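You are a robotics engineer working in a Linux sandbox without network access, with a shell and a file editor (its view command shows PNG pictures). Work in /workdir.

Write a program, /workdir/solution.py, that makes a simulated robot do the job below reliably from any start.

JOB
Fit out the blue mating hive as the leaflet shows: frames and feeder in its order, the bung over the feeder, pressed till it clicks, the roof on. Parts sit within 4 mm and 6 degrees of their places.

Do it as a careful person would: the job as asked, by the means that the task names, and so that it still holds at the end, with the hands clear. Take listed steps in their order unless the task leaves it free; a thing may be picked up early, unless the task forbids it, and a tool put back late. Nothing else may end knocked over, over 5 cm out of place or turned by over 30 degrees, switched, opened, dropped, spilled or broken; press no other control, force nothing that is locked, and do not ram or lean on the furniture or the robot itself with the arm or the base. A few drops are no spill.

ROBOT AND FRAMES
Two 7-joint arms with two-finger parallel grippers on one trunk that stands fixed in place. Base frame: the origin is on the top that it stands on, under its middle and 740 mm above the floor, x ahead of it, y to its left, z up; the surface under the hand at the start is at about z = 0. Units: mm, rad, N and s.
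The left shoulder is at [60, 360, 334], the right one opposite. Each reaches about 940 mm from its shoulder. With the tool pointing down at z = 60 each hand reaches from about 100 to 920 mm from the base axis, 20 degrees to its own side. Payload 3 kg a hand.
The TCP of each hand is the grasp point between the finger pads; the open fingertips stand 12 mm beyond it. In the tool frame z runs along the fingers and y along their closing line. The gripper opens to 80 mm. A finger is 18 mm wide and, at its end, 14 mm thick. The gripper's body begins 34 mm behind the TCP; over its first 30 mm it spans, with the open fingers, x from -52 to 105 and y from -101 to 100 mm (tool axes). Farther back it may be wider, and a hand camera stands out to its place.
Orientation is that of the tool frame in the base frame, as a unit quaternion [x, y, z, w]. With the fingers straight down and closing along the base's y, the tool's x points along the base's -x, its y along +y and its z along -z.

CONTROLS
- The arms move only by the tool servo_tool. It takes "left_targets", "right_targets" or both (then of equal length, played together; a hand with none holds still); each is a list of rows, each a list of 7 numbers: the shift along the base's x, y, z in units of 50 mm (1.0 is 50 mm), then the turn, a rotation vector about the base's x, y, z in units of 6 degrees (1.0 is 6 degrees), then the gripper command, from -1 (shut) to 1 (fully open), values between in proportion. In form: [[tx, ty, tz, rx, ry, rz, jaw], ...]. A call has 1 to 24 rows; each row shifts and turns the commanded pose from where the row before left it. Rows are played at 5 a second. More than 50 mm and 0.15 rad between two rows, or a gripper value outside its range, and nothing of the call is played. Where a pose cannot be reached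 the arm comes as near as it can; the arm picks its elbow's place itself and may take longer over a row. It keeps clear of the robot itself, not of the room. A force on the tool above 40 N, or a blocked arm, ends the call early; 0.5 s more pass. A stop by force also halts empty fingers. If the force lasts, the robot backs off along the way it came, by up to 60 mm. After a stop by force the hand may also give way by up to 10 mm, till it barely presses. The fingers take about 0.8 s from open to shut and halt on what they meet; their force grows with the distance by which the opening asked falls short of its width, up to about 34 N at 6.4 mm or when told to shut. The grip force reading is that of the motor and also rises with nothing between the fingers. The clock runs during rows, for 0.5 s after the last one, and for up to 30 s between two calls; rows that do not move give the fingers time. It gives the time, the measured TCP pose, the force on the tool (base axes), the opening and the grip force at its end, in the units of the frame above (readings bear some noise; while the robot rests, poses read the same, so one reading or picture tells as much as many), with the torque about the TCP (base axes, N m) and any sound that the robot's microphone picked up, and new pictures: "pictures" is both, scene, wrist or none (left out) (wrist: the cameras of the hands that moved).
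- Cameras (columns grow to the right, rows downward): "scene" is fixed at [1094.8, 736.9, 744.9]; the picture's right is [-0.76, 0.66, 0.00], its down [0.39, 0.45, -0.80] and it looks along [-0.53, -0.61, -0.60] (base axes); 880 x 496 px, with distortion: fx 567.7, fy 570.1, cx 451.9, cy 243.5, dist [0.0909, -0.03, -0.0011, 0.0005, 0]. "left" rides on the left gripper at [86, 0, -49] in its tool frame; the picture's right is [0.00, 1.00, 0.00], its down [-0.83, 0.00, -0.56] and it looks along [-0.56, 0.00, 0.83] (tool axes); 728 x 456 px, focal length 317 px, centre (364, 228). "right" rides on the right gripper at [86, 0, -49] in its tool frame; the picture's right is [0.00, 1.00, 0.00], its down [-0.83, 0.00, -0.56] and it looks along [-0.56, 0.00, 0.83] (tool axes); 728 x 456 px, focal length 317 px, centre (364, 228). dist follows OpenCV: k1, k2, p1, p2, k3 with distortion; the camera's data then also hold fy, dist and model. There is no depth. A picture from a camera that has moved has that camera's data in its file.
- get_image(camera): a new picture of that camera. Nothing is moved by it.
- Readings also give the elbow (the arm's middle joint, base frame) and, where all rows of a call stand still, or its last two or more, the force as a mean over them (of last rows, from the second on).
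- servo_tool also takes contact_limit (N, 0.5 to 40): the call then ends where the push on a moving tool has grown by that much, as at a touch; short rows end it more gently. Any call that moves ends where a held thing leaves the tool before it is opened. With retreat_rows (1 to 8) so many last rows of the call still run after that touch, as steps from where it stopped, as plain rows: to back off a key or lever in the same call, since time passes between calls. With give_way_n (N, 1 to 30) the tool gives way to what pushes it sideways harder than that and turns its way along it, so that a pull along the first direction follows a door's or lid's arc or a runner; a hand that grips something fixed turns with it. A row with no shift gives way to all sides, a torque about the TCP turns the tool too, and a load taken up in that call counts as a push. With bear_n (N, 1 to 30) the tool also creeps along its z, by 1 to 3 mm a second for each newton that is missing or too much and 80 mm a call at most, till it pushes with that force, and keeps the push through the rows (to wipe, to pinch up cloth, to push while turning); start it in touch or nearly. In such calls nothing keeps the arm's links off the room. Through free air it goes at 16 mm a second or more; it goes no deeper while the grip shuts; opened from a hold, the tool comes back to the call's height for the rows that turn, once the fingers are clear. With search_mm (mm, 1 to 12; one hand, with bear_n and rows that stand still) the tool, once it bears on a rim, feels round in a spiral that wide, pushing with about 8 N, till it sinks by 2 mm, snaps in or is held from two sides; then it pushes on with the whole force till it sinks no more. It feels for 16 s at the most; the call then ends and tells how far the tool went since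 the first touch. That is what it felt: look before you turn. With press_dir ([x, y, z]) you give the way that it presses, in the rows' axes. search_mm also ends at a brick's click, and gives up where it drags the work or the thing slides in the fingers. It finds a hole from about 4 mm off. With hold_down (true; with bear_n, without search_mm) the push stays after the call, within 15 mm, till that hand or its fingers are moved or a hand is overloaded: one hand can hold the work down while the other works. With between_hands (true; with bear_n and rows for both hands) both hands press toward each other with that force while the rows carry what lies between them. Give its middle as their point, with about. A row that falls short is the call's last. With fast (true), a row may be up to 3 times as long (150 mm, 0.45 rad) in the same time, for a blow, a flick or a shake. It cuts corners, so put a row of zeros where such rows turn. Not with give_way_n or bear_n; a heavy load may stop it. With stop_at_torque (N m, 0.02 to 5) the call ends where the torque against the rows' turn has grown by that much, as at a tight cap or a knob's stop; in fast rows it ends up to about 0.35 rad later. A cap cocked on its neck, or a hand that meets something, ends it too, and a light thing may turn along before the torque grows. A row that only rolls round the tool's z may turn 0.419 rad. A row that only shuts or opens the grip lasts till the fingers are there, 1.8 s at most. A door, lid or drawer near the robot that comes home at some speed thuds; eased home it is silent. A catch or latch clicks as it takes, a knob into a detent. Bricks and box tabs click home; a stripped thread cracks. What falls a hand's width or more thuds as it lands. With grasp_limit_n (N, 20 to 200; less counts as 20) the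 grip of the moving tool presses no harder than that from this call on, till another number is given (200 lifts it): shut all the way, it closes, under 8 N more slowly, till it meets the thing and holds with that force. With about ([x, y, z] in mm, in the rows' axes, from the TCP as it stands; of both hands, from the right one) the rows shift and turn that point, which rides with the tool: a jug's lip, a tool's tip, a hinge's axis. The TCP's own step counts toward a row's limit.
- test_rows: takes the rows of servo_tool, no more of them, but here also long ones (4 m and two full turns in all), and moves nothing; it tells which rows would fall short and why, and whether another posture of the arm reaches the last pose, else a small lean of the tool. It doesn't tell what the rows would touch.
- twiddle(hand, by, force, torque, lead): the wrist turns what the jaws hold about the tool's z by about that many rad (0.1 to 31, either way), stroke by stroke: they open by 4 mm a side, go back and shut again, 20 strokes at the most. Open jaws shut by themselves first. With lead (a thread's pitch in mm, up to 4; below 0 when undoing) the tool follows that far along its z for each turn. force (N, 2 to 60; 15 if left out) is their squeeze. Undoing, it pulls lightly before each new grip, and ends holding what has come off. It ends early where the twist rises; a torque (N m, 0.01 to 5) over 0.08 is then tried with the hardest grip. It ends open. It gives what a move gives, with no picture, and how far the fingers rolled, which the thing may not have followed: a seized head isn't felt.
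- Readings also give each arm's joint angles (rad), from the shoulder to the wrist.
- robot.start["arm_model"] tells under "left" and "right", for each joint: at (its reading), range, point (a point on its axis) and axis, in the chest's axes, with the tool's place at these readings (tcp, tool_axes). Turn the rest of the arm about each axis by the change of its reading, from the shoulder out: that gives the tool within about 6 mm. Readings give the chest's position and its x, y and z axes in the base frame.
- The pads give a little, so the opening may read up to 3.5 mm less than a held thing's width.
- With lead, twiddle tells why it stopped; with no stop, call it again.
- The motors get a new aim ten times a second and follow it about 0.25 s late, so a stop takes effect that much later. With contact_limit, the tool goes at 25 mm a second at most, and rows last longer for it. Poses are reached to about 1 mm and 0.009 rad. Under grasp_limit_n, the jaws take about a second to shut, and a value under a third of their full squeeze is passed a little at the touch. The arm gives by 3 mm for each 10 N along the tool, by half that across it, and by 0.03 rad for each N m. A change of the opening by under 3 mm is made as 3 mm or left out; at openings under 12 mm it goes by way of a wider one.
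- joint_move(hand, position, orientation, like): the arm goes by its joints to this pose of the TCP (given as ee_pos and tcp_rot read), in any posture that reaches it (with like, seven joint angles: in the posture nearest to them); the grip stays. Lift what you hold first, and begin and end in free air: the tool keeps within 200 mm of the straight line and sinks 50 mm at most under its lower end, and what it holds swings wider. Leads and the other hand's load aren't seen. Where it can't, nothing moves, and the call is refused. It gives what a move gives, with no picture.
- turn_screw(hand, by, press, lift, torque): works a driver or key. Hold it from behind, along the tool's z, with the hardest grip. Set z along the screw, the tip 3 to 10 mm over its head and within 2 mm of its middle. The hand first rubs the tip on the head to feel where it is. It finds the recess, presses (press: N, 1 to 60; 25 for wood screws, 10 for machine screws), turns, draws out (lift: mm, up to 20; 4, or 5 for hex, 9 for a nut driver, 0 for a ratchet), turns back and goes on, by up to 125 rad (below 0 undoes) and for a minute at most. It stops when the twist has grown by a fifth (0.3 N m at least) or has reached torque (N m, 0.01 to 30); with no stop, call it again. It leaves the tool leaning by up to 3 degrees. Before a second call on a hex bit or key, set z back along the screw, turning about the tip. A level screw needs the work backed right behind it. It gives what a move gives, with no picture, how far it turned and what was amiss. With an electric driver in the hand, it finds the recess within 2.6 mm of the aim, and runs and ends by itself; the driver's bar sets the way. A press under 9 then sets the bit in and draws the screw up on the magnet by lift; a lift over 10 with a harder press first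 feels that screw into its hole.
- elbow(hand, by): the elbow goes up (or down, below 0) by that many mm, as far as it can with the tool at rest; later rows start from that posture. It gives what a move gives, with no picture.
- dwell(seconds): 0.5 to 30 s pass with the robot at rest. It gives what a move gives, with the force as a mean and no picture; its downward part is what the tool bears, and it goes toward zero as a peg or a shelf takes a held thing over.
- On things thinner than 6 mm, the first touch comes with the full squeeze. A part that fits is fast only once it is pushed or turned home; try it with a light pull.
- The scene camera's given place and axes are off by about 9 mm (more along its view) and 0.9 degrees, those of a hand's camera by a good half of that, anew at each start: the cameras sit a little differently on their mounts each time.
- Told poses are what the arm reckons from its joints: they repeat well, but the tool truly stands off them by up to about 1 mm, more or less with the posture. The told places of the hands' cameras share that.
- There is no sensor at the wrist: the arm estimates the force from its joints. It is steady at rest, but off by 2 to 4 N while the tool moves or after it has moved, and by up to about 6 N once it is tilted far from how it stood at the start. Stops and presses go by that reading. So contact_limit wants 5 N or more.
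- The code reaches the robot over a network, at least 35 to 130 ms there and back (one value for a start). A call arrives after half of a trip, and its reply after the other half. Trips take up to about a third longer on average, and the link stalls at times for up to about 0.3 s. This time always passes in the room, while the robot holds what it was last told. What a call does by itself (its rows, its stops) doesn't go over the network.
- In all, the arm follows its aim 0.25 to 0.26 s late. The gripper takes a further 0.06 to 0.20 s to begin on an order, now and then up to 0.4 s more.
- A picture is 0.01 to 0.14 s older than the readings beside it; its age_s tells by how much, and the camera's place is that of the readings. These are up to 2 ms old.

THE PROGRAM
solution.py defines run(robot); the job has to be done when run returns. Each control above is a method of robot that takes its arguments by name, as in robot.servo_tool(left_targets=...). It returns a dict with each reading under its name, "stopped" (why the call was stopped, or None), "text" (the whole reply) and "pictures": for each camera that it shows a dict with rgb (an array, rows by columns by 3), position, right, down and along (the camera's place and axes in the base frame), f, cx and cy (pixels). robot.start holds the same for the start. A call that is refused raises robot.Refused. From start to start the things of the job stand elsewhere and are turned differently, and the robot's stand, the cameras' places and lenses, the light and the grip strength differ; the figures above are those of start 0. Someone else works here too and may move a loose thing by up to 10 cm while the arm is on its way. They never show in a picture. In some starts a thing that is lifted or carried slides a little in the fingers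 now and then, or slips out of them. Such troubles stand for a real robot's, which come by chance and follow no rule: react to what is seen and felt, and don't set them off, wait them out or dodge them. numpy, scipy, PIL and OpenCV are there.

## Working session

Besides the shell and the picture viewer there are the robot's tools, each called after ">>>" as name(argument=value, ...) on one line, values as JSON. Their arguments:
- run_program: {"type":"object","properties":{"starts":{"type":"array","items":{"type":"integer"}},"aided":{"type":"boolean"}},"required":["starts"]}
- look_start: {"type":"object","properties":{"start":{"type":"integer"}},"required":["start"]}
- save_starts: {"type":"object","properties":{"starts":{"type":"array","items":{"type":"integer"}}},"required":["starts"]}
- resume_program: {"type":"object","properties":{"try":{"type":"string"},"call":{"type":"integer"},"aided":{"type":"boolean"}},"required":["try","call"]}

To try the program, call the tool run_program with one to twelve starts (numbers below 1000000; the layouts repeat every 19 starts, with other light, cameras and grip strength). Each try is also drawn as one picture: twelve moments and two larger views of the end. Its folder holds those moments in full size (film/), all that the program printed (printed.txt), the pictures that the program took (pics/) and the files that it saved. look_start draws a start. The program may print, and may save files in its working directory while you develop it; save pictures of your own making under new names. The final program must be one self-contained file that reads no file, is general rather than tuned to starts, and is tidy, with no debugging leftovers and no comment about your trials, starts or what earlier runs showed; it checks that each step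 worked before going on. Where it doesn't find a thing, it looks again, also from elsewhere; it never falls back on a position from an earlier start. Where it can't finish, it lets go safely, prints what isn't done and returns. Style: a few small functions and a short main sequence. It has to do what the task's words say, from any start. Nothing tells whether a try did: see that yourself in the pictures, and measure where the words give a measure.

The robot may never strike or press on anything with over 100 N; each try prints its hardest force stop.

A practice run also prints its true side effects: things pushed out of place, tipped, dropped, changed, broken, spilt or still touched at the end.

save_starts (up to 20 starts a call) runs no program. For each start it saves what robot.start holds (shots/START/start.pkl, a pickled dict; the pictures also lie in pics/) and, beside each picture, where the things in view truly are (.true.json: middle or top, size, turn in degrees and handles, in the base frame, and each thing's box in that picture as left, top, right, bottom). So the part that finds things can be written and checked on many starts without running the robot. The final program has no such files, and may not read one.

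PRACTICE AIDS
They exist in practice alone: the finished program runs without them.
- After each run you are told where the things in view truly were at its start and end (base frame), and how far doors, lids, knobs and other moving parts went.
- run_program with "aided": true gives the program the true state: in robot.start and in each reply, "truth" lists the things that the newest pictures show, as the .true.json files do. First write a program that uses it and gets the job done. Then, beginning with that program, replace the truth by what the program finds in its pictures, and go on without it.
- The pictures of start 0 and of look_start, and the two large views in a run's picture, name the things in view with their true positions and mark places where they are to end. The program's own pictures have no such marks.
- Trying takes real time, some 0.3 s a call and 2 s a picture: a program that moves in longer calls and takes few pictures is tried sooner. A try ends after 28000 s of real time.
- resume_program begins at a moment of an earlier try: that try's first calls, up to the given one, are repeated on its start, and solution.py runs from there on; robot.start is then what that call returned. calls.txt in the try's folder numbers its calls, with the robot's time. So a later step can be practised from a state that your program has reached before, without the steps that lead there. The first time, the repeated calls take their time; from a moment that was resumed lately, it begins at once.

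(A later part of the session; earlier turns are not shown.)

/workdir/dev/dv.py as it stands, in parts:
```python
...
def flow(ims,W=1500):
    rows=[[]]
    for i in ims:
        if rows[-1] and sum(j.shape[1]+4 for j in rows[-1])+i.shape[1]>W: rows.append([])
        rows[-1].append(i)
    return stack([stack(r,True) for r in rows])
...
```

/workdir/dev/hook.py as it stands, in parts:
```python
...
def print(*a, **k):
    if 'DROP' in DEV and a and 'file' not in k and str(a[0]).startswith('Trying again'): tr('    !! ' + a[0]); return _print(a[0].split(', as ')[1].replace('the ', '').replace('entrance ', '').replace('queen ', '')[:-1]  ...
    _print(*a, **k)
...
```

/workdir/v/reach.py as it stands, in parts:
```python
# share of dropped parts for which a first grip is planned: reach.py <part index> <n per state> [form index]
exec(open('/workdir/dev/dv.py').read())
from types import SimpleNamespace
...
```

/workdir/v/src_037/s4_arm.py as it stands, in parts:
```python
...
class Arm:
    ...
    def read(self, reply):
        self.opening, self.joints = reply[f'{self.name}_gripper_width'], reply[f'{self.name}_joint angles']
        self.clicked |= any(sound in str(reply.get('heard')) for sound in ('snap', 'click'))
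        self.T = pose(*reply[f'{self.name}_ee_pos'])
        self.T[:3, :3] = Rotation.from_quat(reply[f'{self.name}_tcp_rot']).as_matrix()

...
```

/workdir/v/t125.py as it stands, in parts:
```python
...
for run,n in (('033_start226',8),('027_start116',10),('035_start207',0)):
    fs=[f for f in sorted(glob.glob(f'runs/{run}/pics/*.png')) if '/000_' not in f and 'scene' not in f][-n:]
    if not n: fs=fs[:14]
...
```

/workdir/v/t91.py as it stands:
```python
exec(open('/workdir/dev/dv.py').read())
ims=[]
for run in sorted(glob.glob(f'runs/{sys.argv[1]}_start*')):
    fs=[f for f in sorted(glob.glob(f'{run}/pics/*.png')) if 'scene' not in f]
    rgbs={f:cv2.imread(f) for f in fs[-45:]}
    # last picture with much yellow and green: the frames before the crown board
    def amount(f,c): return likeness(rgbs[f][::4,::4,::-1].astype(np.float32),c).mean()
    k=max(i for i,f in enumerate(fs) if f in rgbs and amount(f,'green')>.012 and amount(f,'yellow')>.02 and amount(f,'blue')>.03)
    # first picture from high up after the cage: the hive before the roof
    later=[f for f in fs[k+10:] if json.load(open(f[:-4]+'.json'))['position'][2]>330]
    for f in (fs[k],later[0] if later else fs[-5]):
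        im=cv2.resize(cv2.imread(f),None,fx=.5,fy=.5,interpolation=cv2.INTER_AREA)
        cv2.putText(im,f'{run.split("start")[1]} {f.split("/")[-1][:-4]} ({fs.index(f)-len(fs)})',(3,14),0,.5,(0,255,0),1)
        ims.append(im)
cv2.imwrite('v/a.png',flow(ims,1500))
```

>>> run_program(starts=[226,251,253,254,255,256,257,258,259,263,264])

```text
start 226: the program ran to its end; ended at 614 s after 285 calls; force stops 0; side effects: none; picture: runs/037_start226/film.png
truly, at the start (base frame, mm): hive body middle [393.0, -20.0, 79.0], turned 93.0 degrees; floor slide middle [614.0, -55.0, 21.0], turned 2.0 degrees; entrance block middle [614.0, 89.0, 20.0], turned 92.0 degrees; yellow wax frame middle [399.0, 355.0, 69.0], turned 84.0 degrees; brown comb frame middle [391.0, 276.0, 69.0], turned 84.0 degrees; brown comb frame middle [407.0, 435.0, 69.0], turned 84.0 degrees; yellow wax frame middle [411.0, 475.0, 69.0], turned 84.0 degrees; yellow wax frame middle [395.0, 316.0, 69.0], turned 84.0 degrees; frame feeder middle [403.0, 395.0, 69.0], turned 84.0 degrees; crown board middle [603.0, 400.0, 24.0], turned 78.0 degrees; queen cage middle [641.0, -244.0, 46.0], turned -159.0 degrees; hive roof middle [521.0, -411.0, 49.0], turned -179.0 degrees; cork bung middle [477.0, -260.0, 32.0], turned 91.0 degrees; front hive board middle [612.0, -9.0, 5.0], turned 92.0 degrees; right hive board middle [490.0, 366.0, 54.0], turned 84.0 degrees; stone dish middle [420.0, 750.0, 146.0], turned 166.0 degrees
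truly, at the end (base frame, mm): hive body middle [392.0, -20.0, 79.0], turned 94.0 degrees; floor slide middle [419.0, -18.0, 31.0], turned 94.0 degrees; entrance block middle [462.0, 54.0, 54.0], turned 94.0 degrees; yellow wax frame middle [379.0, 32.0, 103.0], turned 94.0 degrees; frame feeder middle [377.0, 69.0, 103.0], turned 93.0 degrees; crown board middle [383.0, -21.0, 164.0], turned 94.0 degrees; queen cage middle [385.0, -56.0, 142.0], turned -86.0 degrees; hive roof middle [383.0, -20.0, 184.0], turned -86.0 degrees; cork bung middle [377.0, 69.0, 162.0], turned 65.0 degrees; stone dish middle [420.0, 750.0, 146.0], turned 166.0 degrees; new carrot seed tin middle [230.0, 730.0, 141.0], turned 106.0 degrees; new spinach seed tin middle [230.0, 782.0, 141.0], turned 88.0 degrees

start 251: the program ran to its end; ended at 680 s after 316 calls; force stops 1, the hardest at 40 N; side effects: none; picture: runs/037_start251/film.png
truly, at the start (base frame, mm): hive body middle [383.0, 235.0, 79.0], turned 88.0 degrees; floor slide middle [639.0, 157.0, 21.0], turned 107.0 degrees; entrance block middle [606.0, 312.0, 20.0], turned 92.0 degrees; yellow wax frame middle [391.0, 500.0, 69.0], turned 91.0 degrees; brown comb frame middle [392.0, 420.0, 69.0], turned 91.0 degrees; brown comb frame middle [390.0, 580.0, 69.0], turned 91.0 degrees; yellow wax frame middle [389.0, 620.0, 69.0], turned 91.0 degrees; yellow wax frame middle [391.0, 460.0, 69.0], turned 91.0 degrees; frame feeder middle [390.0, 540.0, 69.0], turned 91.0 degrees; crown board middle [546.0, 569.0, 24.0], turned -87.0 degrees; queen cage middle [598.0, -153.0, 46.0], turned -56.0 degrees; hive roof middle [444.0, -260.0, 49.0], turned 94.0 degrees; cork bung middle [439.0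, -51.0, 32.0], turned 94.0 degrees; right hive board middle [480.0, 522.0, 54.0], turned 91.0 degrees; front hive board middle [604.0, 214.0, 5.0], turned 92.0 degrees; left hive board middle [486.0, -156.0, 33.0], turned 94.0 degrees
truly, at the end (base frame, mm): hive body middle [382.0, 236.0, 79.0], turned 89.0 degrees; floor slide middle [409.0, 234.0, 31.0], turned 89.0 degrees; entrance block middle [458.0, 304.0, 54.0], turned 89.0 degrees; hive roof middle [373.0, 235.0, 184.0], turned 89.0 degrees; right hive board middle [480.0, 521.0, 54.0], turned 91.0 degrees
Trying again, as the yellow frame slipped out.
Trying again, as the queen cage slipped out.

start 253: the program ran to its end; ended at 509 s after 251 calls; force stops 0; side effects: none; picture: runs/037_start253/film.png
truly, at the start (base frame, mm): hive body middle [412.0, 247.0, 79.0], turned 88.0 degrees; floor slide middle [608.0, 133.0, 21.0], turned 2.0 degrees; entrance block middle [629.0, 294.0, 20.0], turned -12.0 degrees; yellow wax frame middle [398.0, 549.0, 69.0], turned 95.0 degrees; brown comb frame middle [405.0, 469.0, 69.0], turned 95.0 degrees; brown comb frame middle [391.0, 629.0, 69.0], turned 95.0 degrees; yellow wax frame middle [387.0, 669.0, 69.0], turned 95.0 degrees; yellow wax frame middle [401.0, 509.0, 69.0], turned 95.0 degrees; frame feeder middle [394.0, 589.0, 69.0], turned 95.0 degrees; crown board middle [575.0, 585.0, 24.0], turned 95.0 degrees; queen cage middle [579.0, -30.0, 50.0], turned 95.0 degrees; hive roof middle [596.0, -260.0, 49.0], turned 128.0 degrees; cork bung middle [489.0, -37.0, 32.0], turned 95.0 degrees; right hive board middle [486.0, 577.0, 54.0], turned 95.0 degrees; front hive board middle [606.0, 179.0, 5.0],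 turned 92.0 degrees; hive leaflet middle [219.0, -68.0, 133.0], turned 88.0 degrees
truly, at the end (base frame, mm): hive body middle [410.0, 247.0, 79.0], turned 89.0 degrees; floor slide middle [437.0, 246.0, 31.0], turned 89.0 degrees; entrance block middle [486.0, 316.0, 54.0], turned 89.0 degrees; yellow wax frame middle [402.0, 301.0, 103.0], turned 89.0 degrees; frame feeder middle [403.0, 338.0, 103.0], turned 89.0 degrees; crown board middle [401.0, 247.0, 164.0], turned 89.0 degrees; queen cage middle [401.0, 211.0, 142.0], turned 88.0 degrees; hive roof middle [402.0, 248.0, 185.0], turned 89.0 degrees; cork bung middle [402.0, 337.0, 162.0], turned 63.0 degrees; right hive board middle [486.0, 577.0, 54.0], turned 95.0 degrees

start 254: the program ran to its end; ended at 571 s after 272 calls; force stops 0; side effects: none; picture: runs/037_start254/film.png
truly, at the start (base frame, mm): hive body middle [389.0, 218.0, 79.0], turned 91.0 degrees; floor slide middle [619.0, 130.0, 21.0], turned 96.0 degrees; entrance block middle [671.0, 277.0, 20.0], turned -124.0 degrees; yellow wax frame middle [425.0, 494.0, 69.0], turned 101.0 degrees; brown comb frame middle [440.0, 415.0, 69.0], turned 101.0 degrees; brown comb frame middle [410.0, 572.0, 69.0], turned 101.0 degrees; yellow wax frame middle [402.0, 612.0, 69.0], turned 101.0 degrees; yellow wax frame middle [432.0, 455.0, 69.0], turned 101.0 degrees; frame feeder middle [417.0, 533.0, 69.0], turned 101.0 degrees; crown board middle [598.0, 547.0, 24.0], turned 101.0 degrees; queen cage middle [638.0, -107.0, 46.0], turned -90.0 degrees; hive roof middle [519.0, -253.0, 49.0], turned -24.0 degrees; cork bung middle [487.0, -61.0, 32.0], turned 80.0 degrees; right hive board middle [509.0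, 530.0, 54.0], turned 101.0 degrees; front hive board middle [599.0, 193.0, 5.0], turned 85.0 degrees; left hive board middle [508.0, -174.0, 33.0], turned 80.0 degrees
truly, at the end (base frame, mm): hive body middle [387.0, 218.0, 79.0], turned 92.0 degrees; floor slide middle [414.0, 218.0, 31.0], turned 92.0 degrees; entrance block middle [459.0, 290.0, 54.0], turned 92.0 degrees; hive roof middle [378.0, 216.0, 184.0], turned -88.0 degrees; right hive board middle [509.0, 530.0, 54.0], turned 101.0 degrees
Trying again, as the yellow frame has shifted in the fingers.

start 255: the program ran to its end; ended at 707 s after 308 calls; force stops 0; side effects: none; picture: runs/037_start255/film.png
truly, at the start (base frame, mm): hive body middle [371.0, 250.0, 79.0], turned 92.0 degrees; floor slide middle [572.0, 193.0, 21.0], turned -3.0 degrees; entrance block middle [651.0, 331.0, 20.0], turned 83.0 degrees; yellow wax frame middle [348.0, 592.0, 69.0], turned 84.0 degrees; brown comb frame middle [339.0, 513.0, 69.0], turned 84.0 degrees; brown comb frame middle [357.0, 672.0, 69.0], turned 84.0 degrees; yellow wax frame middle [362.0, 712.0, 69.0], turned 84.0 degrees; yellow wax frame middle [344.0, 553.0, 69.0], turned 84.0 degrees; frame feeder middle [353.0, 632.0, 69.0], turned 84.0 degrees; crown board middle [529.0, 592.0, 24.0], turned 84.0 degrees; queen cage middle [604.0, 15.0, 46.0], turned 36.0 degrees; hive roof middle [487.0, -213.0, 49.0], turned 122.0 degrees; cork bung middle [451.0, -5.0, 32.0], turned 92.0 degrees; left hive board middle [495.0, -111.0, 33.0], turned 92.0 degrees; front hive board middle [575.0, 239.0, 5.0], turned 87.0 degrees; right hive board middle [440.0, 602.0, 54.0], turned 84.0 degrees
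truly, at the end (base frame, mm): hive body middle [370.0, 250.0, 79.0], turned 93.0 degrees; floor slide middle [397.0, 252.0, 31.0], turned 92.0 degrees; entrance block middle [441.0, 324.0, 54.0], turned 93.0 degrees; hive roof middle [361.0, 249.0, 184.0], turned 93.0 degrees; right hive board middle [440.0, 602.0, 54.0], turned 84.0 degrees
Trying again, as the queen cage slipped out.
Trying again, as the fingers missed the queen cage.

start 256: the program ran to its end; ended at 543 s after 261 calls; force stops 0; side effects: none; picture: runs/037_start256/film.png
truly, at the start (base frame, mm): hive body middle [397.0, 239.0, 79.0], turned 86.0 degrees; floor slide middle [597.0, 101.0, 21.0], turned -176.0 degrees; entrance block middle [645.0, 265.0, 20.0], turned 160.0 degrees; yellow wax frame middle [418.0, 510.0, 69.0], turned 89.0 degrees; brown comb frame middle [417.0, 430.0, 69.0], turned 89.0 degrees; brown comb frame middle [419.0, 590.0, 69.0], turned 89.0 degrees; yellow wax frame middle [420.0, 630.0, 69.0], turned 89.0 degrees; yellow wax frame middle [418.0, 470.0, 69.0], turned 89.0 degrees; frame feeder middle [419.0, 550.0, 69.0], turned 89.0 degrees; crown board middle [599.0, 528.0, 24.0], turned 89.0 degrees; queen cage middle [613.0, -69.0, 46.0], turned -14.0 degrees; hive roof middle [557.0, -217.0, 49.0], turned -172.0 degrees; cork bung middle [434.0, -76.0, 32.0], turned 100.0 degrees; right hive board middle [509.0, 529.0, 54.0], turned 89.0 degrees; front hive board middle [598.0, 168.0, 5.0], turned 91.0 degrees; left hive board middle [492.0, -176.0, 33.0], turned 100.0 degrees
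truly, at the end (base frame, mm): hive body middle [396.0, 239.0, 79.0], turned 86.0 degrees; floor slide middle [423.0, 238.0, 31.0], turned 86.0 degrees; entrance block middle [475.0, 304.0, 54.0], turned 86.0 degrees; hive roof middle [387.0, 239.0, 184.0], turned -94.0 degrees; right hive board middle [509.0, 530.0, 54.0], turned 89.0 degrees

start 257: the program ran to its end; ended at 544 s after 263 calls; force stops 0; side effects: none; picture: runs/037_start257/film.png
truly, at the start (base frame, mm): hive body middle [396.0, 236.0, 79.0], turned 88.0 degrees; floor slide middle [613.0, 128.0, 21.0], turned 3.0 degrees; entrance block middle [610.0, 272.0, 20.0], turned 93.0 degrees; yellow wax frame middle [414.0, 518.0, 69.0], turned 91.0 degrees; brown comb frame middle [415.0, 438.0, 69.0], turned 91.0 degrees; brown comb frame middle [412.0, 598.0, 69.0], turned 91.0 degrees; yellow wax frame middle [411.0, 638.0, 69.0], turned 91.0 degrees; yellow wax frame middle [414.0, 478.0, 69.0], turned 91.0 degrees; frame feeder middle [413.0, 558.0, 69.0], turned 91.0 degrees; crown board middle [593.0, 542.0, 24.0], turned 91.0 degrees; queen cage middle [627.0, -17.0, 46.0], turned 17.0 degrees; hive roof middle [594.0, -217.0, 47.0], turned -85.0 degrees; cork bung middle [457.0, -32.0, 32.0], turned 93.0 degrees; front hive board middle [610.0, 174.0, 5.0], turned 93.0 degrees; right hive board middle [503.0, 540.0, 54.0], turned 91.0 degrees; left hive board middle [503.0, -137.0, 33.0], turned 93.0 degrees
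truly, at the end (base frame, mm): hive body middle [395.0, 236.0, 79.0], turned 88.0 degrees; floor slide middle [422.0, 235.0, 31.0], turned 88.0 degrees; entrance block middle [472.0, 304.0, 54.0], turned 88.0 degrees; frame feeder middle [390.0, 326.0, 103.0], turned 88.0 degrees; crown board middle [386.0, 237.0, 164.0], turned 88.0 degrees; hive roof middle [386.0, 237.0, 184.0], turned -92.0 degrees; cork bung middle [389.0, 327.0, 162.0], turned 116.0 degrees; right hive board middle [503.0, 540.0, 54.0], turned 91.0 degrees

start 258: the program ran to its end; ended at 559 s after 278 calls; force stops 0; side effects: none; picture: runs/037_start258/film.png
truly, at the start (base frame, mm): hive body middle [404.0, 12.0, 79.0], turned 91.0 degrees; floor slide middle [615.0, -55.0, 21.0], turned 1.0 degrees; entrance block middle [617.0, 89.0, 20.0], turned 91.0 degrees; yellow wax frame middle [391.0, 339.0, 69.0], turned 75.0 degrees; brown comb frame middle [371.0, 262.0, 69.0], turned 75.0 degrees; brown comb frame middle [412.0, 417.0, 69.0], turned 75.0 degrees; yellow wax frame middle [422.0, 455.0, 69.0], turned 75.0 degrees; yellow wax frame middle [381.0, 300.0, 69.0], turned 75.0 degrees; frame feeder middle [402.0, 378.0, 69.0], turned 75.0 degrees; crown board middle [571.0, 313.0, 24.0], turned 75.0 degrees; queen cage middle [644.0, -215.0, 46.0], turned -75.0 degrees; hive roof middle [474.0, -453.0, 49.0], turned -78.0 degrees; cork bung middle [473.0, -242.0, 32.0], turned 91.0 degrees; front hive board middle [614.0, -9.0, 5.0], turned 91.0 degrees; right hive board middle [484.0, 336.0, 54.0], turned 75.0 degrees; left hive board middle [514.0, -350.0, 33.0], turned 91.0 degrees
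truly, at the end (base frame, mm): hive body middle [403.0, 12.0, 79.0], turned 92.0 degrees; floor slide middle [430.0, 12.0, 31.0], turned 92.0 degrees; entrance block middle [476.0, 84.0, 54.0], turned 92.0 degrees; frame feeder middle [391.0, 101.0, 103.0], turned 92.0 degrees; crown board middle [394.0, 11.0, 164.0], turned 92.0 degrees; queen cage middle [394.0, -26.0, 142.0], turned -88.0 degrees; hive roof middle [394.0, 12.0, 184.0], turned -88.0 degrees; cork bung middle [392.0, 101.0, 162.0], turned 60.0 degrees; stone dish middle [420.0, 750.0, 146.0], turned 166.0 degrees

start 259: the program ran to its end; ended at 548 s after 269 calls; force stops 0; side effects: none; picture: runs/037_start259/film.png
truly, at the start (base frame, mm): hive body middle [404.0, 231.0, 79.0], turned 89.0 degrees; floor slide middle [600.0, 156.0, 21.0], turned 0.0 degrees; entrance block middle [605.0, 300.0, 20.0], turned 90.0 degrees; yellow wax frame middle [444.0, 504.0, 69.0], turned 90.0 degrees; brown comb frame middle [444.0, 424.0, 69.0], turned 90.0 degrees; brown comb frame middle [444.0, 584.0, 69.0], turned 90.0 degrees; yellow wax frame middle [444.0, 624.0, 69.0], turned 90.0 degrees; yellow wax frame middle [444.0, 464.0, 69.0], turned 90.0 degrees; frame feeder middle [444.0, 544.0, 69.0], turned 90.0 degrees; crown board middle [624.0, 523.0, 24.0], turned 90.0 degrees; queen cage middle [662.0, 17.0, 46.0], turned -134.0 degrees; hive roof middle [567.0, -197.0, 49.0], turned 94.0 degrees; cork bung middle [496.0, -2.0, 32.0], turned 88.0 degrees; left hive board middle [532.0, -111.0, 33.0], turned 88.0 degrees; front hive board middle [600.0, 202.0, 5.0], turned 90.0 degrees; right hive board middle [534.0, 524.0, 54.0], turned 90.0 degrees
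truly, at the end (base frame, mm): hive body middle [402.0, 231.0, 79.0], turned 90.0 degrees; floor slide middle [429.0, 232.0, 31.0], turned 90.0 degrees; entrance block middle [477.0, 301.0, 54.0], turned 90.0 degrees; hive roof middle [394.0, 230.0, 184.0], turned 90.0 degrees; right hive board middle [534.0, 524.0, 54.0], turned 90.0 degrees

start 263: the program ran to its end; ended at 691 s after 326 calls; force stops 0; side effects: none; picture: runs/037_start263/film.png
truly, at the start (base frame, mm): hive body middle [397.0, -12.0, 79.0], turned 93.0 degrees; floor slide middle [593.0, -41.0, 21.0], turned -4.0 degrees; entrance block middle [609.0, 102.0, 20.0], turned 86.0 degrees; yellow wax frame middle [393.0, 323.0, 69.0], turned 97.0 degrees; brown comb frame middle [403.0, 243.0, 69.0], turned 97.0 degrees; brown comb frame middle [382.0, 402.0, 69.0], turned 97.0 degrees; yellow wax frame middle [377.0, 442.0, 69.0], turned 97.0 degrees; yellow wax frame middle [398.0, 283.0, 69.0], turned 97.0 degrees; frame feeder middle [387.0, 362.0, 69.0], turned 97.0 degrees; crown board middle [591.0, 372.0, 24.0], turned 89.0 degrees; queen cage middle [583.0, -245.0, 50.0], turned 84.0 degrees; hive roof middle [518.0, -391.0, 49.0], turned 174.0 degrees; cork bung middle [493.0, -235.0, 32.0], turned 84.0 degrees; right hive board middle [479.0, 354.0, 54.0], turned 97.0 degrees; front hive board middle [596.0, 5.0, 5.0], turned 86.0 degrees
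truly, at the end (base frame, mm): hive body middle [395.0, -12.0, 79.0], turned 94.0 degrees; floor slide middle [422.0, -10.0, 31.0], turned 94.0 degrees; entrance block middle [465.0, 62.0, 54.0], turned 94.0 degrees; yellow wax frame middle [383.0, 41.0, 103.0], turned 94.0 degrees; frame feeder middle [381.0, 77.0, 103.0], turned 94.0 degrees; crown board middle [385.0, -12.0, 164.0], turned 94.0 degrees; queen cage middle [387.0, -49.0, 142.0], turned 94.0 degrees; hive roof middle [386.0, -12.0, 184.0], turned -86.0 degrees; cork bung middle [380.0, 77.0, 162.0], turned 66.0 degrees; stone dish middle [420.0, 750.0, 146.0], turned 166.0 degrees; new carrot seed tin middle [230.0, 730.0, 141.0], turned 106.0 degrees; new spinach seed tin middle [230.0, 782.0, 141.0], turned 88.0 degrees

start 264: the program ran to its end; ended at 587 s after 280 calls; force stops 0; side effects: none; picture: runs/037_start264/film.png
truly, at the start (base frame, mm): hive body middle [393.0, -20.0, 79.0], turned 93.0 degrees; floor slide middle [614.0, -55.0, 21.0], turned 2.0 degrees; entrance block middle [614.0, 89.0, 20.0], turned 92.0 degrees; yellow wax frame middle [399.0, 355.0, 69.0], turned 84.0 degrees; brown comb frame middle [391.0, 276.0, 69.0], turned 84.0 degrees; brown comb frame middle [407.0, 435.0, 69.0], turned 84.0 degrees; yellow wax frame middle [411.0, 475.0, 69.0], turned 84.0 degrees; yellow wax frame middle [395.0, 316.0, 69.0], turned 84.0 degrees; frame feeder middle [403.0, 395.0, 69.0], turned 84.0 degrees; crown board middle [603.0, 400.0, 24.0], turned 78.0 degrees; queen cage middle [641.0, -244.0, 46.0], turned -159.0 degrees; hive roof middle [521.0, -411.0, 49.0], turned -179.0 degrees; cork bung middle [477.0, -260.0, 32.0], turned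 91.0 degrees; front hive board middle [612.0, -9.0, 5.0], turned 92.0 degrees; stone dish middle [420.0, 750.0, 146.0], turned 166.0 degrees; right hive board middle [490.0, 366.0, 54.0], turned 84.0 degrees
truly, at the end (base frame, mm): hive body middle [391.0, -20.0, 79.0], turned 94.0 degrees; floor slide middle [418.0, -18.0, 31.0], turned 94.0 degrees; entrance block middle [461.0, 55.0, 54.0], turned 94.0 degrees; yellow wax frame middle [379.0, 33.0, 103.0], turned 94.0 degrees; frame feeder middle [376.0, 69.0, 103.0], turned 94.0 degrees; crown board middle [382.0, -21.0, 164.0], turned 94.0 degrees; queen cage middle [385.0, -57.0, 142.0], turned -86.0 degrees; hive roof middle [382.0, -20.0, 184.0], turned -86.0 degrees; cork bung middle [376.0, 69.0, 162.0], turned 65.0 degrees; stone dish middle [420.0, 750.0, 146.0], turned 166.0 degrees; new carrot seed tin middle [230.0, 730.0, 141.0], turned 106.0 degrees; new spinach seed tin middle [230.0, 782.0, 141.0], turned 88.0 degrees
```

```bash
cd /workdir; export OMP_NUM_THREADS=1; python3 v/t91.py 037; python3 -c "
import cv2; print(cv2.imread('v/a.png').shape)"; grep -n -i -E "stop|click|thud|slip|left the" runs/037_start251/calls.txt | head -30; head -5 runs/037_start251/calls.txt
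```

```text
(1392, 1472, 3)
1 3.0 s servo_tool
2 3.0 s get_image
3 5.5 s servo_tool
4 5.6 s get_image
5 16.2 s servo_tool
```

View /workdir/v/a.png

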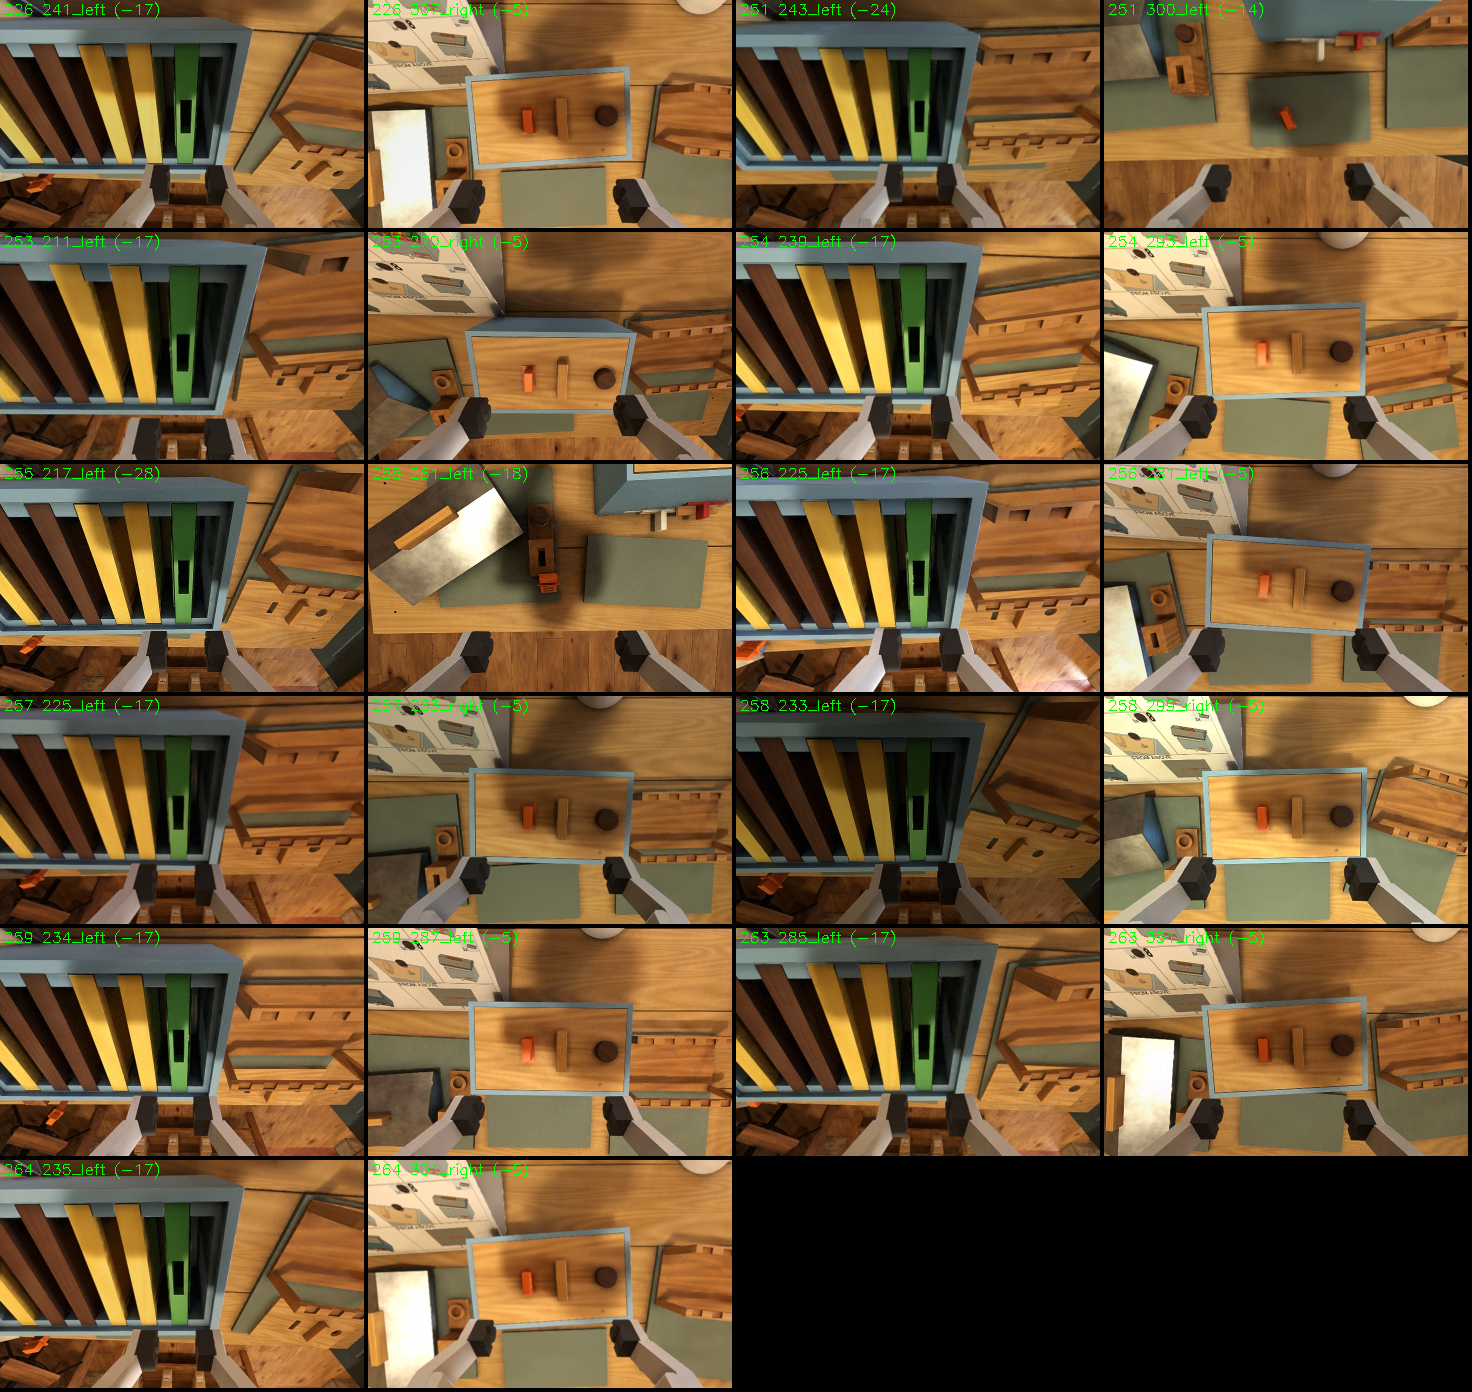

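```bash
cd /workdir; export OMP_NUM_THREADS=1; cat > v/t126.py <<'EOF'
exec(open('/workdir/dev/dv.py').read())
ims=[]
for run,n in (('037_start251',20),('037_start255',20)):
    fs=[f for f in sorted(glob.glob(f'runs/{run}/pics/*.png')) if 'scene' not in f]
    for f in fs[-n:]:
        im=cv2.resize(cv2.imread(f),None,fx=.41,fy=.41,interpolation=cv2.INTER_AREA)
        cv2.putText(im,f'{run[-3:]} {f.split("/")[-1][:-4]}',(3,14),0,.5,(0,255,0),1); ims.append(im)
cv2.imwrite('v/b.png',flow(ims,1530))
EOF
python3 v/t126.py; cat runs/037_start251/printed.txt; awk '{print $4,$5,$6,$7,$8}' runs/037_start251/calls.txt | sort | uniq -c
```

```text
Trying again, as the yellow frame slipped out.
Trying again, as the queen cage slipped out.
     77 get_image    
      4 joint_move    
    235 servo_tool    
```

View /workdir/v/b.png

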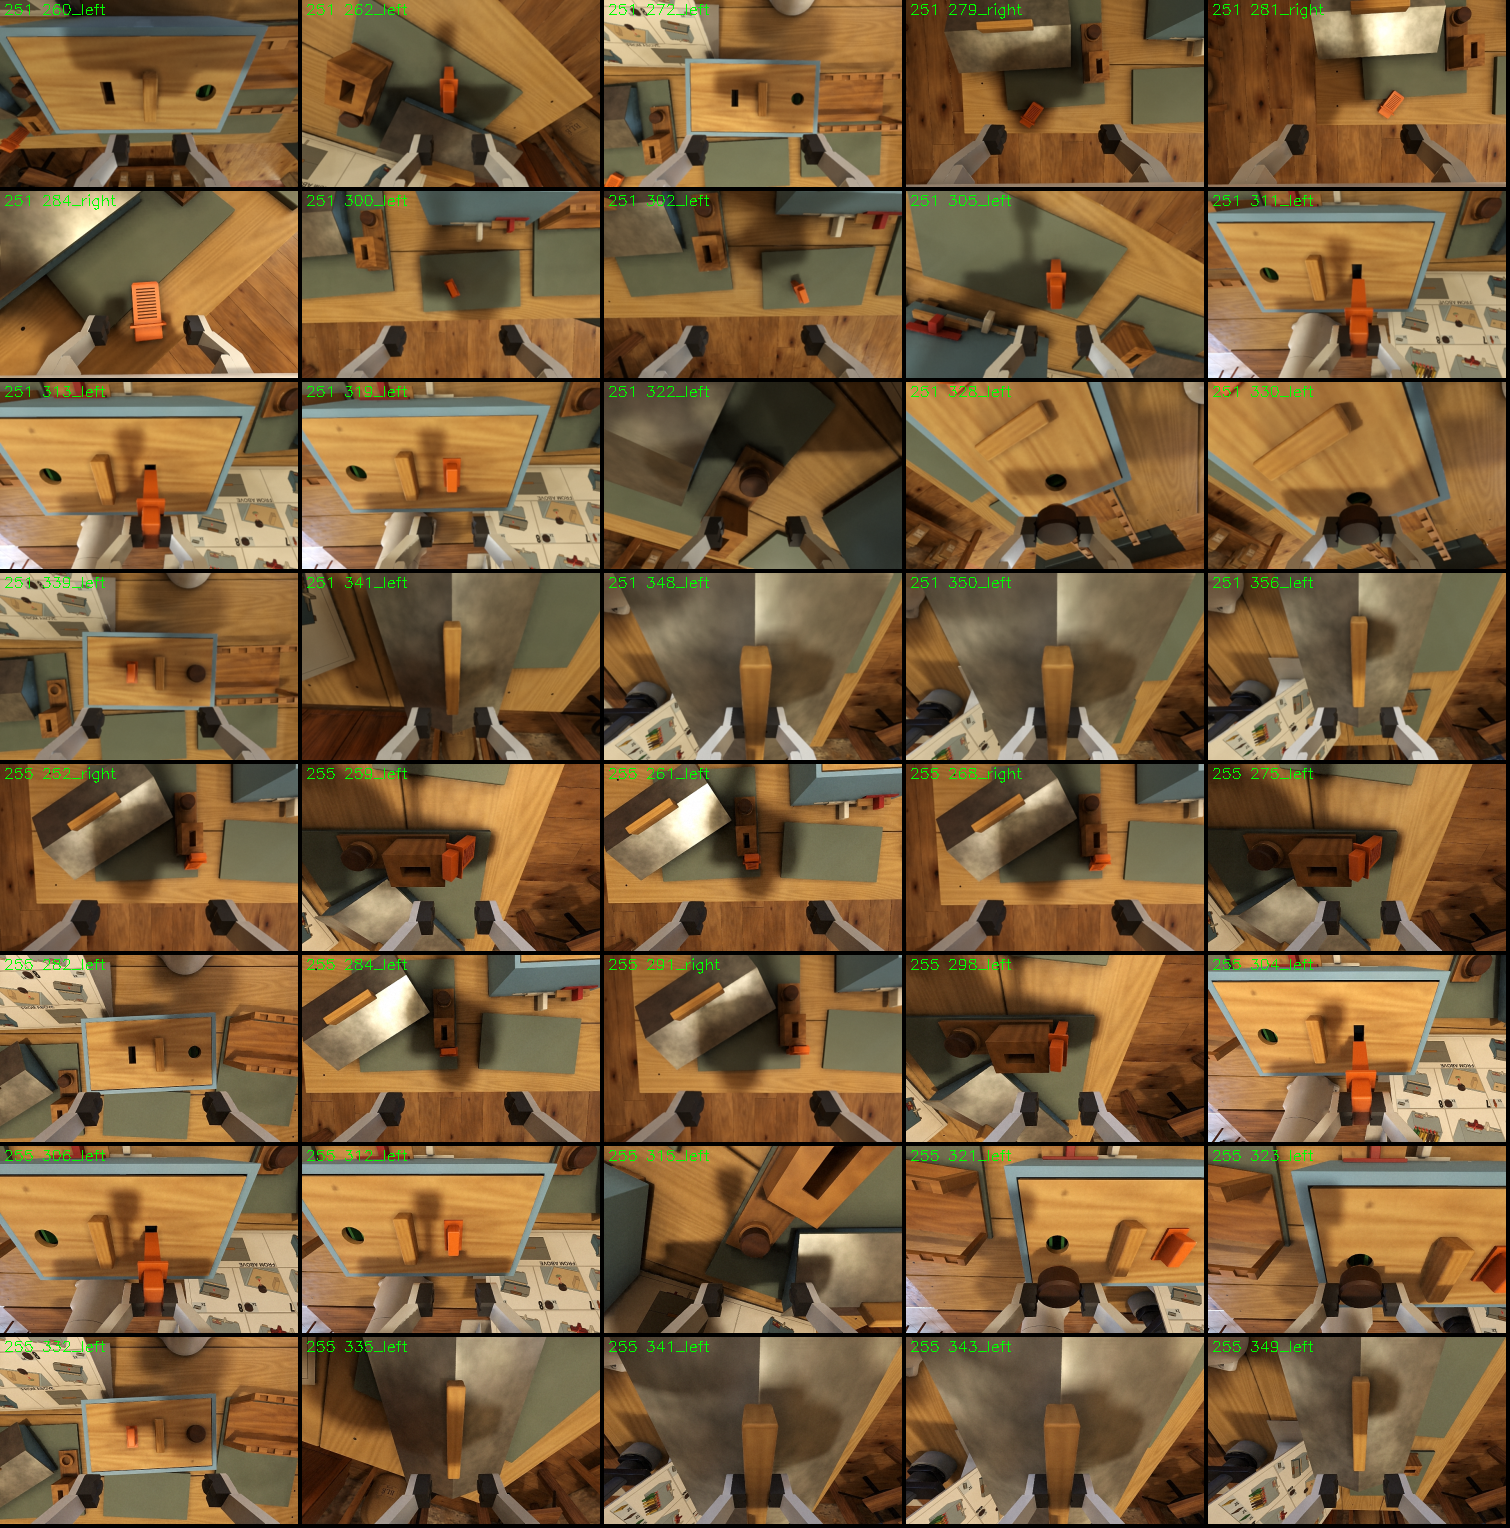

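View /workdir/runs/037_start251/film.png

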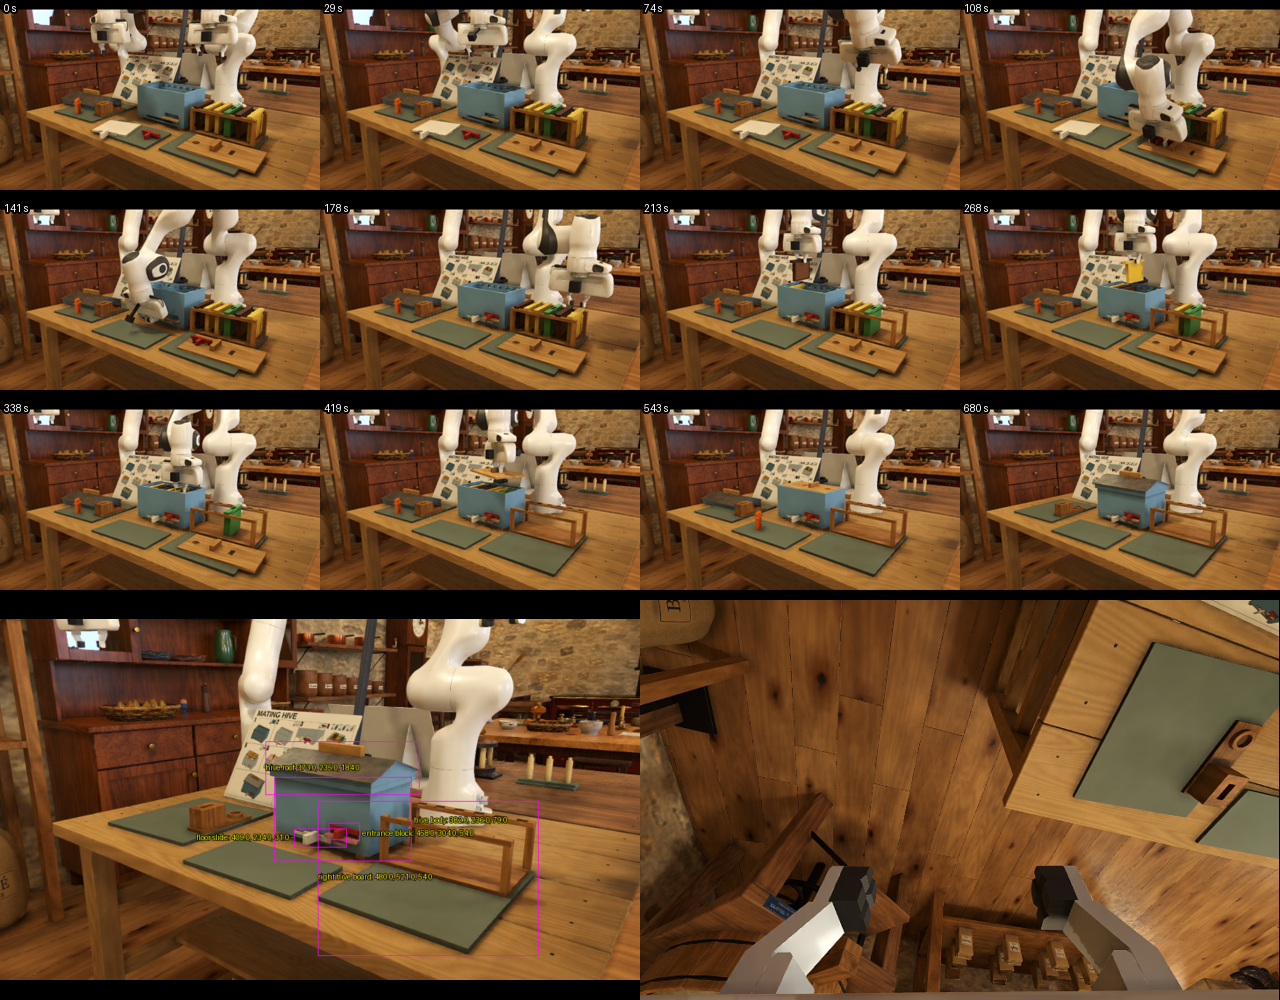

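```bash
cd /workdir; cmp solution.py runs/037_start264/solution.py && echo identical; grep -n -E "open\(|pickle|truth|imwrite|imread|np\.(load|save)|TODO|debug|start [0-9]|trial run" solution.py; grep -n "print(" solution.py; sed -n 1,30p solution.py; for d in runs/037_*; do echo "$d: $(tr '\n' '|' < $d/printed.txt)"; done
```

```text
identical
1449:            print(f'Trying again, as {trouble}.')
1463:        print(f'Stopped, as {trouble}. Not fitted:', ', '.join(part.name for part in to_do))
"""Fits out the mating hive: floor slide, entrance block, frames, crown board, queen cage, bung, roof.

Things are found by fitting models of their edges to the hand cameras' pictures. A held part is lined
up with its place in one picture that shows both. Poses are 4 x 4 matrices; units are mm and degrees.
"""
from bisect import bisect
from collections import Counter
from contextlib import suppress
from dataclasses import dataclass, field, replace
from functools import cache
from itertools import chain, pairwise, product, repeat

import cv2
import numpy as np
from scipy.spatial import ConvexHull
from scipy.spatial.transform import Rotation

inv = np.linalg.inv
norm = np.linalg.norm


class Setback(Exception):
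    """A step did not work."""


class NoRoom(Setback):
    """The hands have no way to take a part or to put it down."""


# ---------------------------------------------------------------- poses
runs/037_start226: 
runs/037_start251: Trying again, as the yellow frame slipped out.|Trying again, as the queen cage slipped out.|
runs/037_start253: 
runs/037_start254: Trying again, as the yellow frame has shifted in the fingers.|
runs/037_start255: Trying again, as the queen cage slipped out.|Trying again, as the fingers missed the queen cage.|
runs/037_start256: 
runs/037_start257: 
runs/037_start258: 
runs/037_start259: 
runs/037_start263: 
runs/037_start264: 
```

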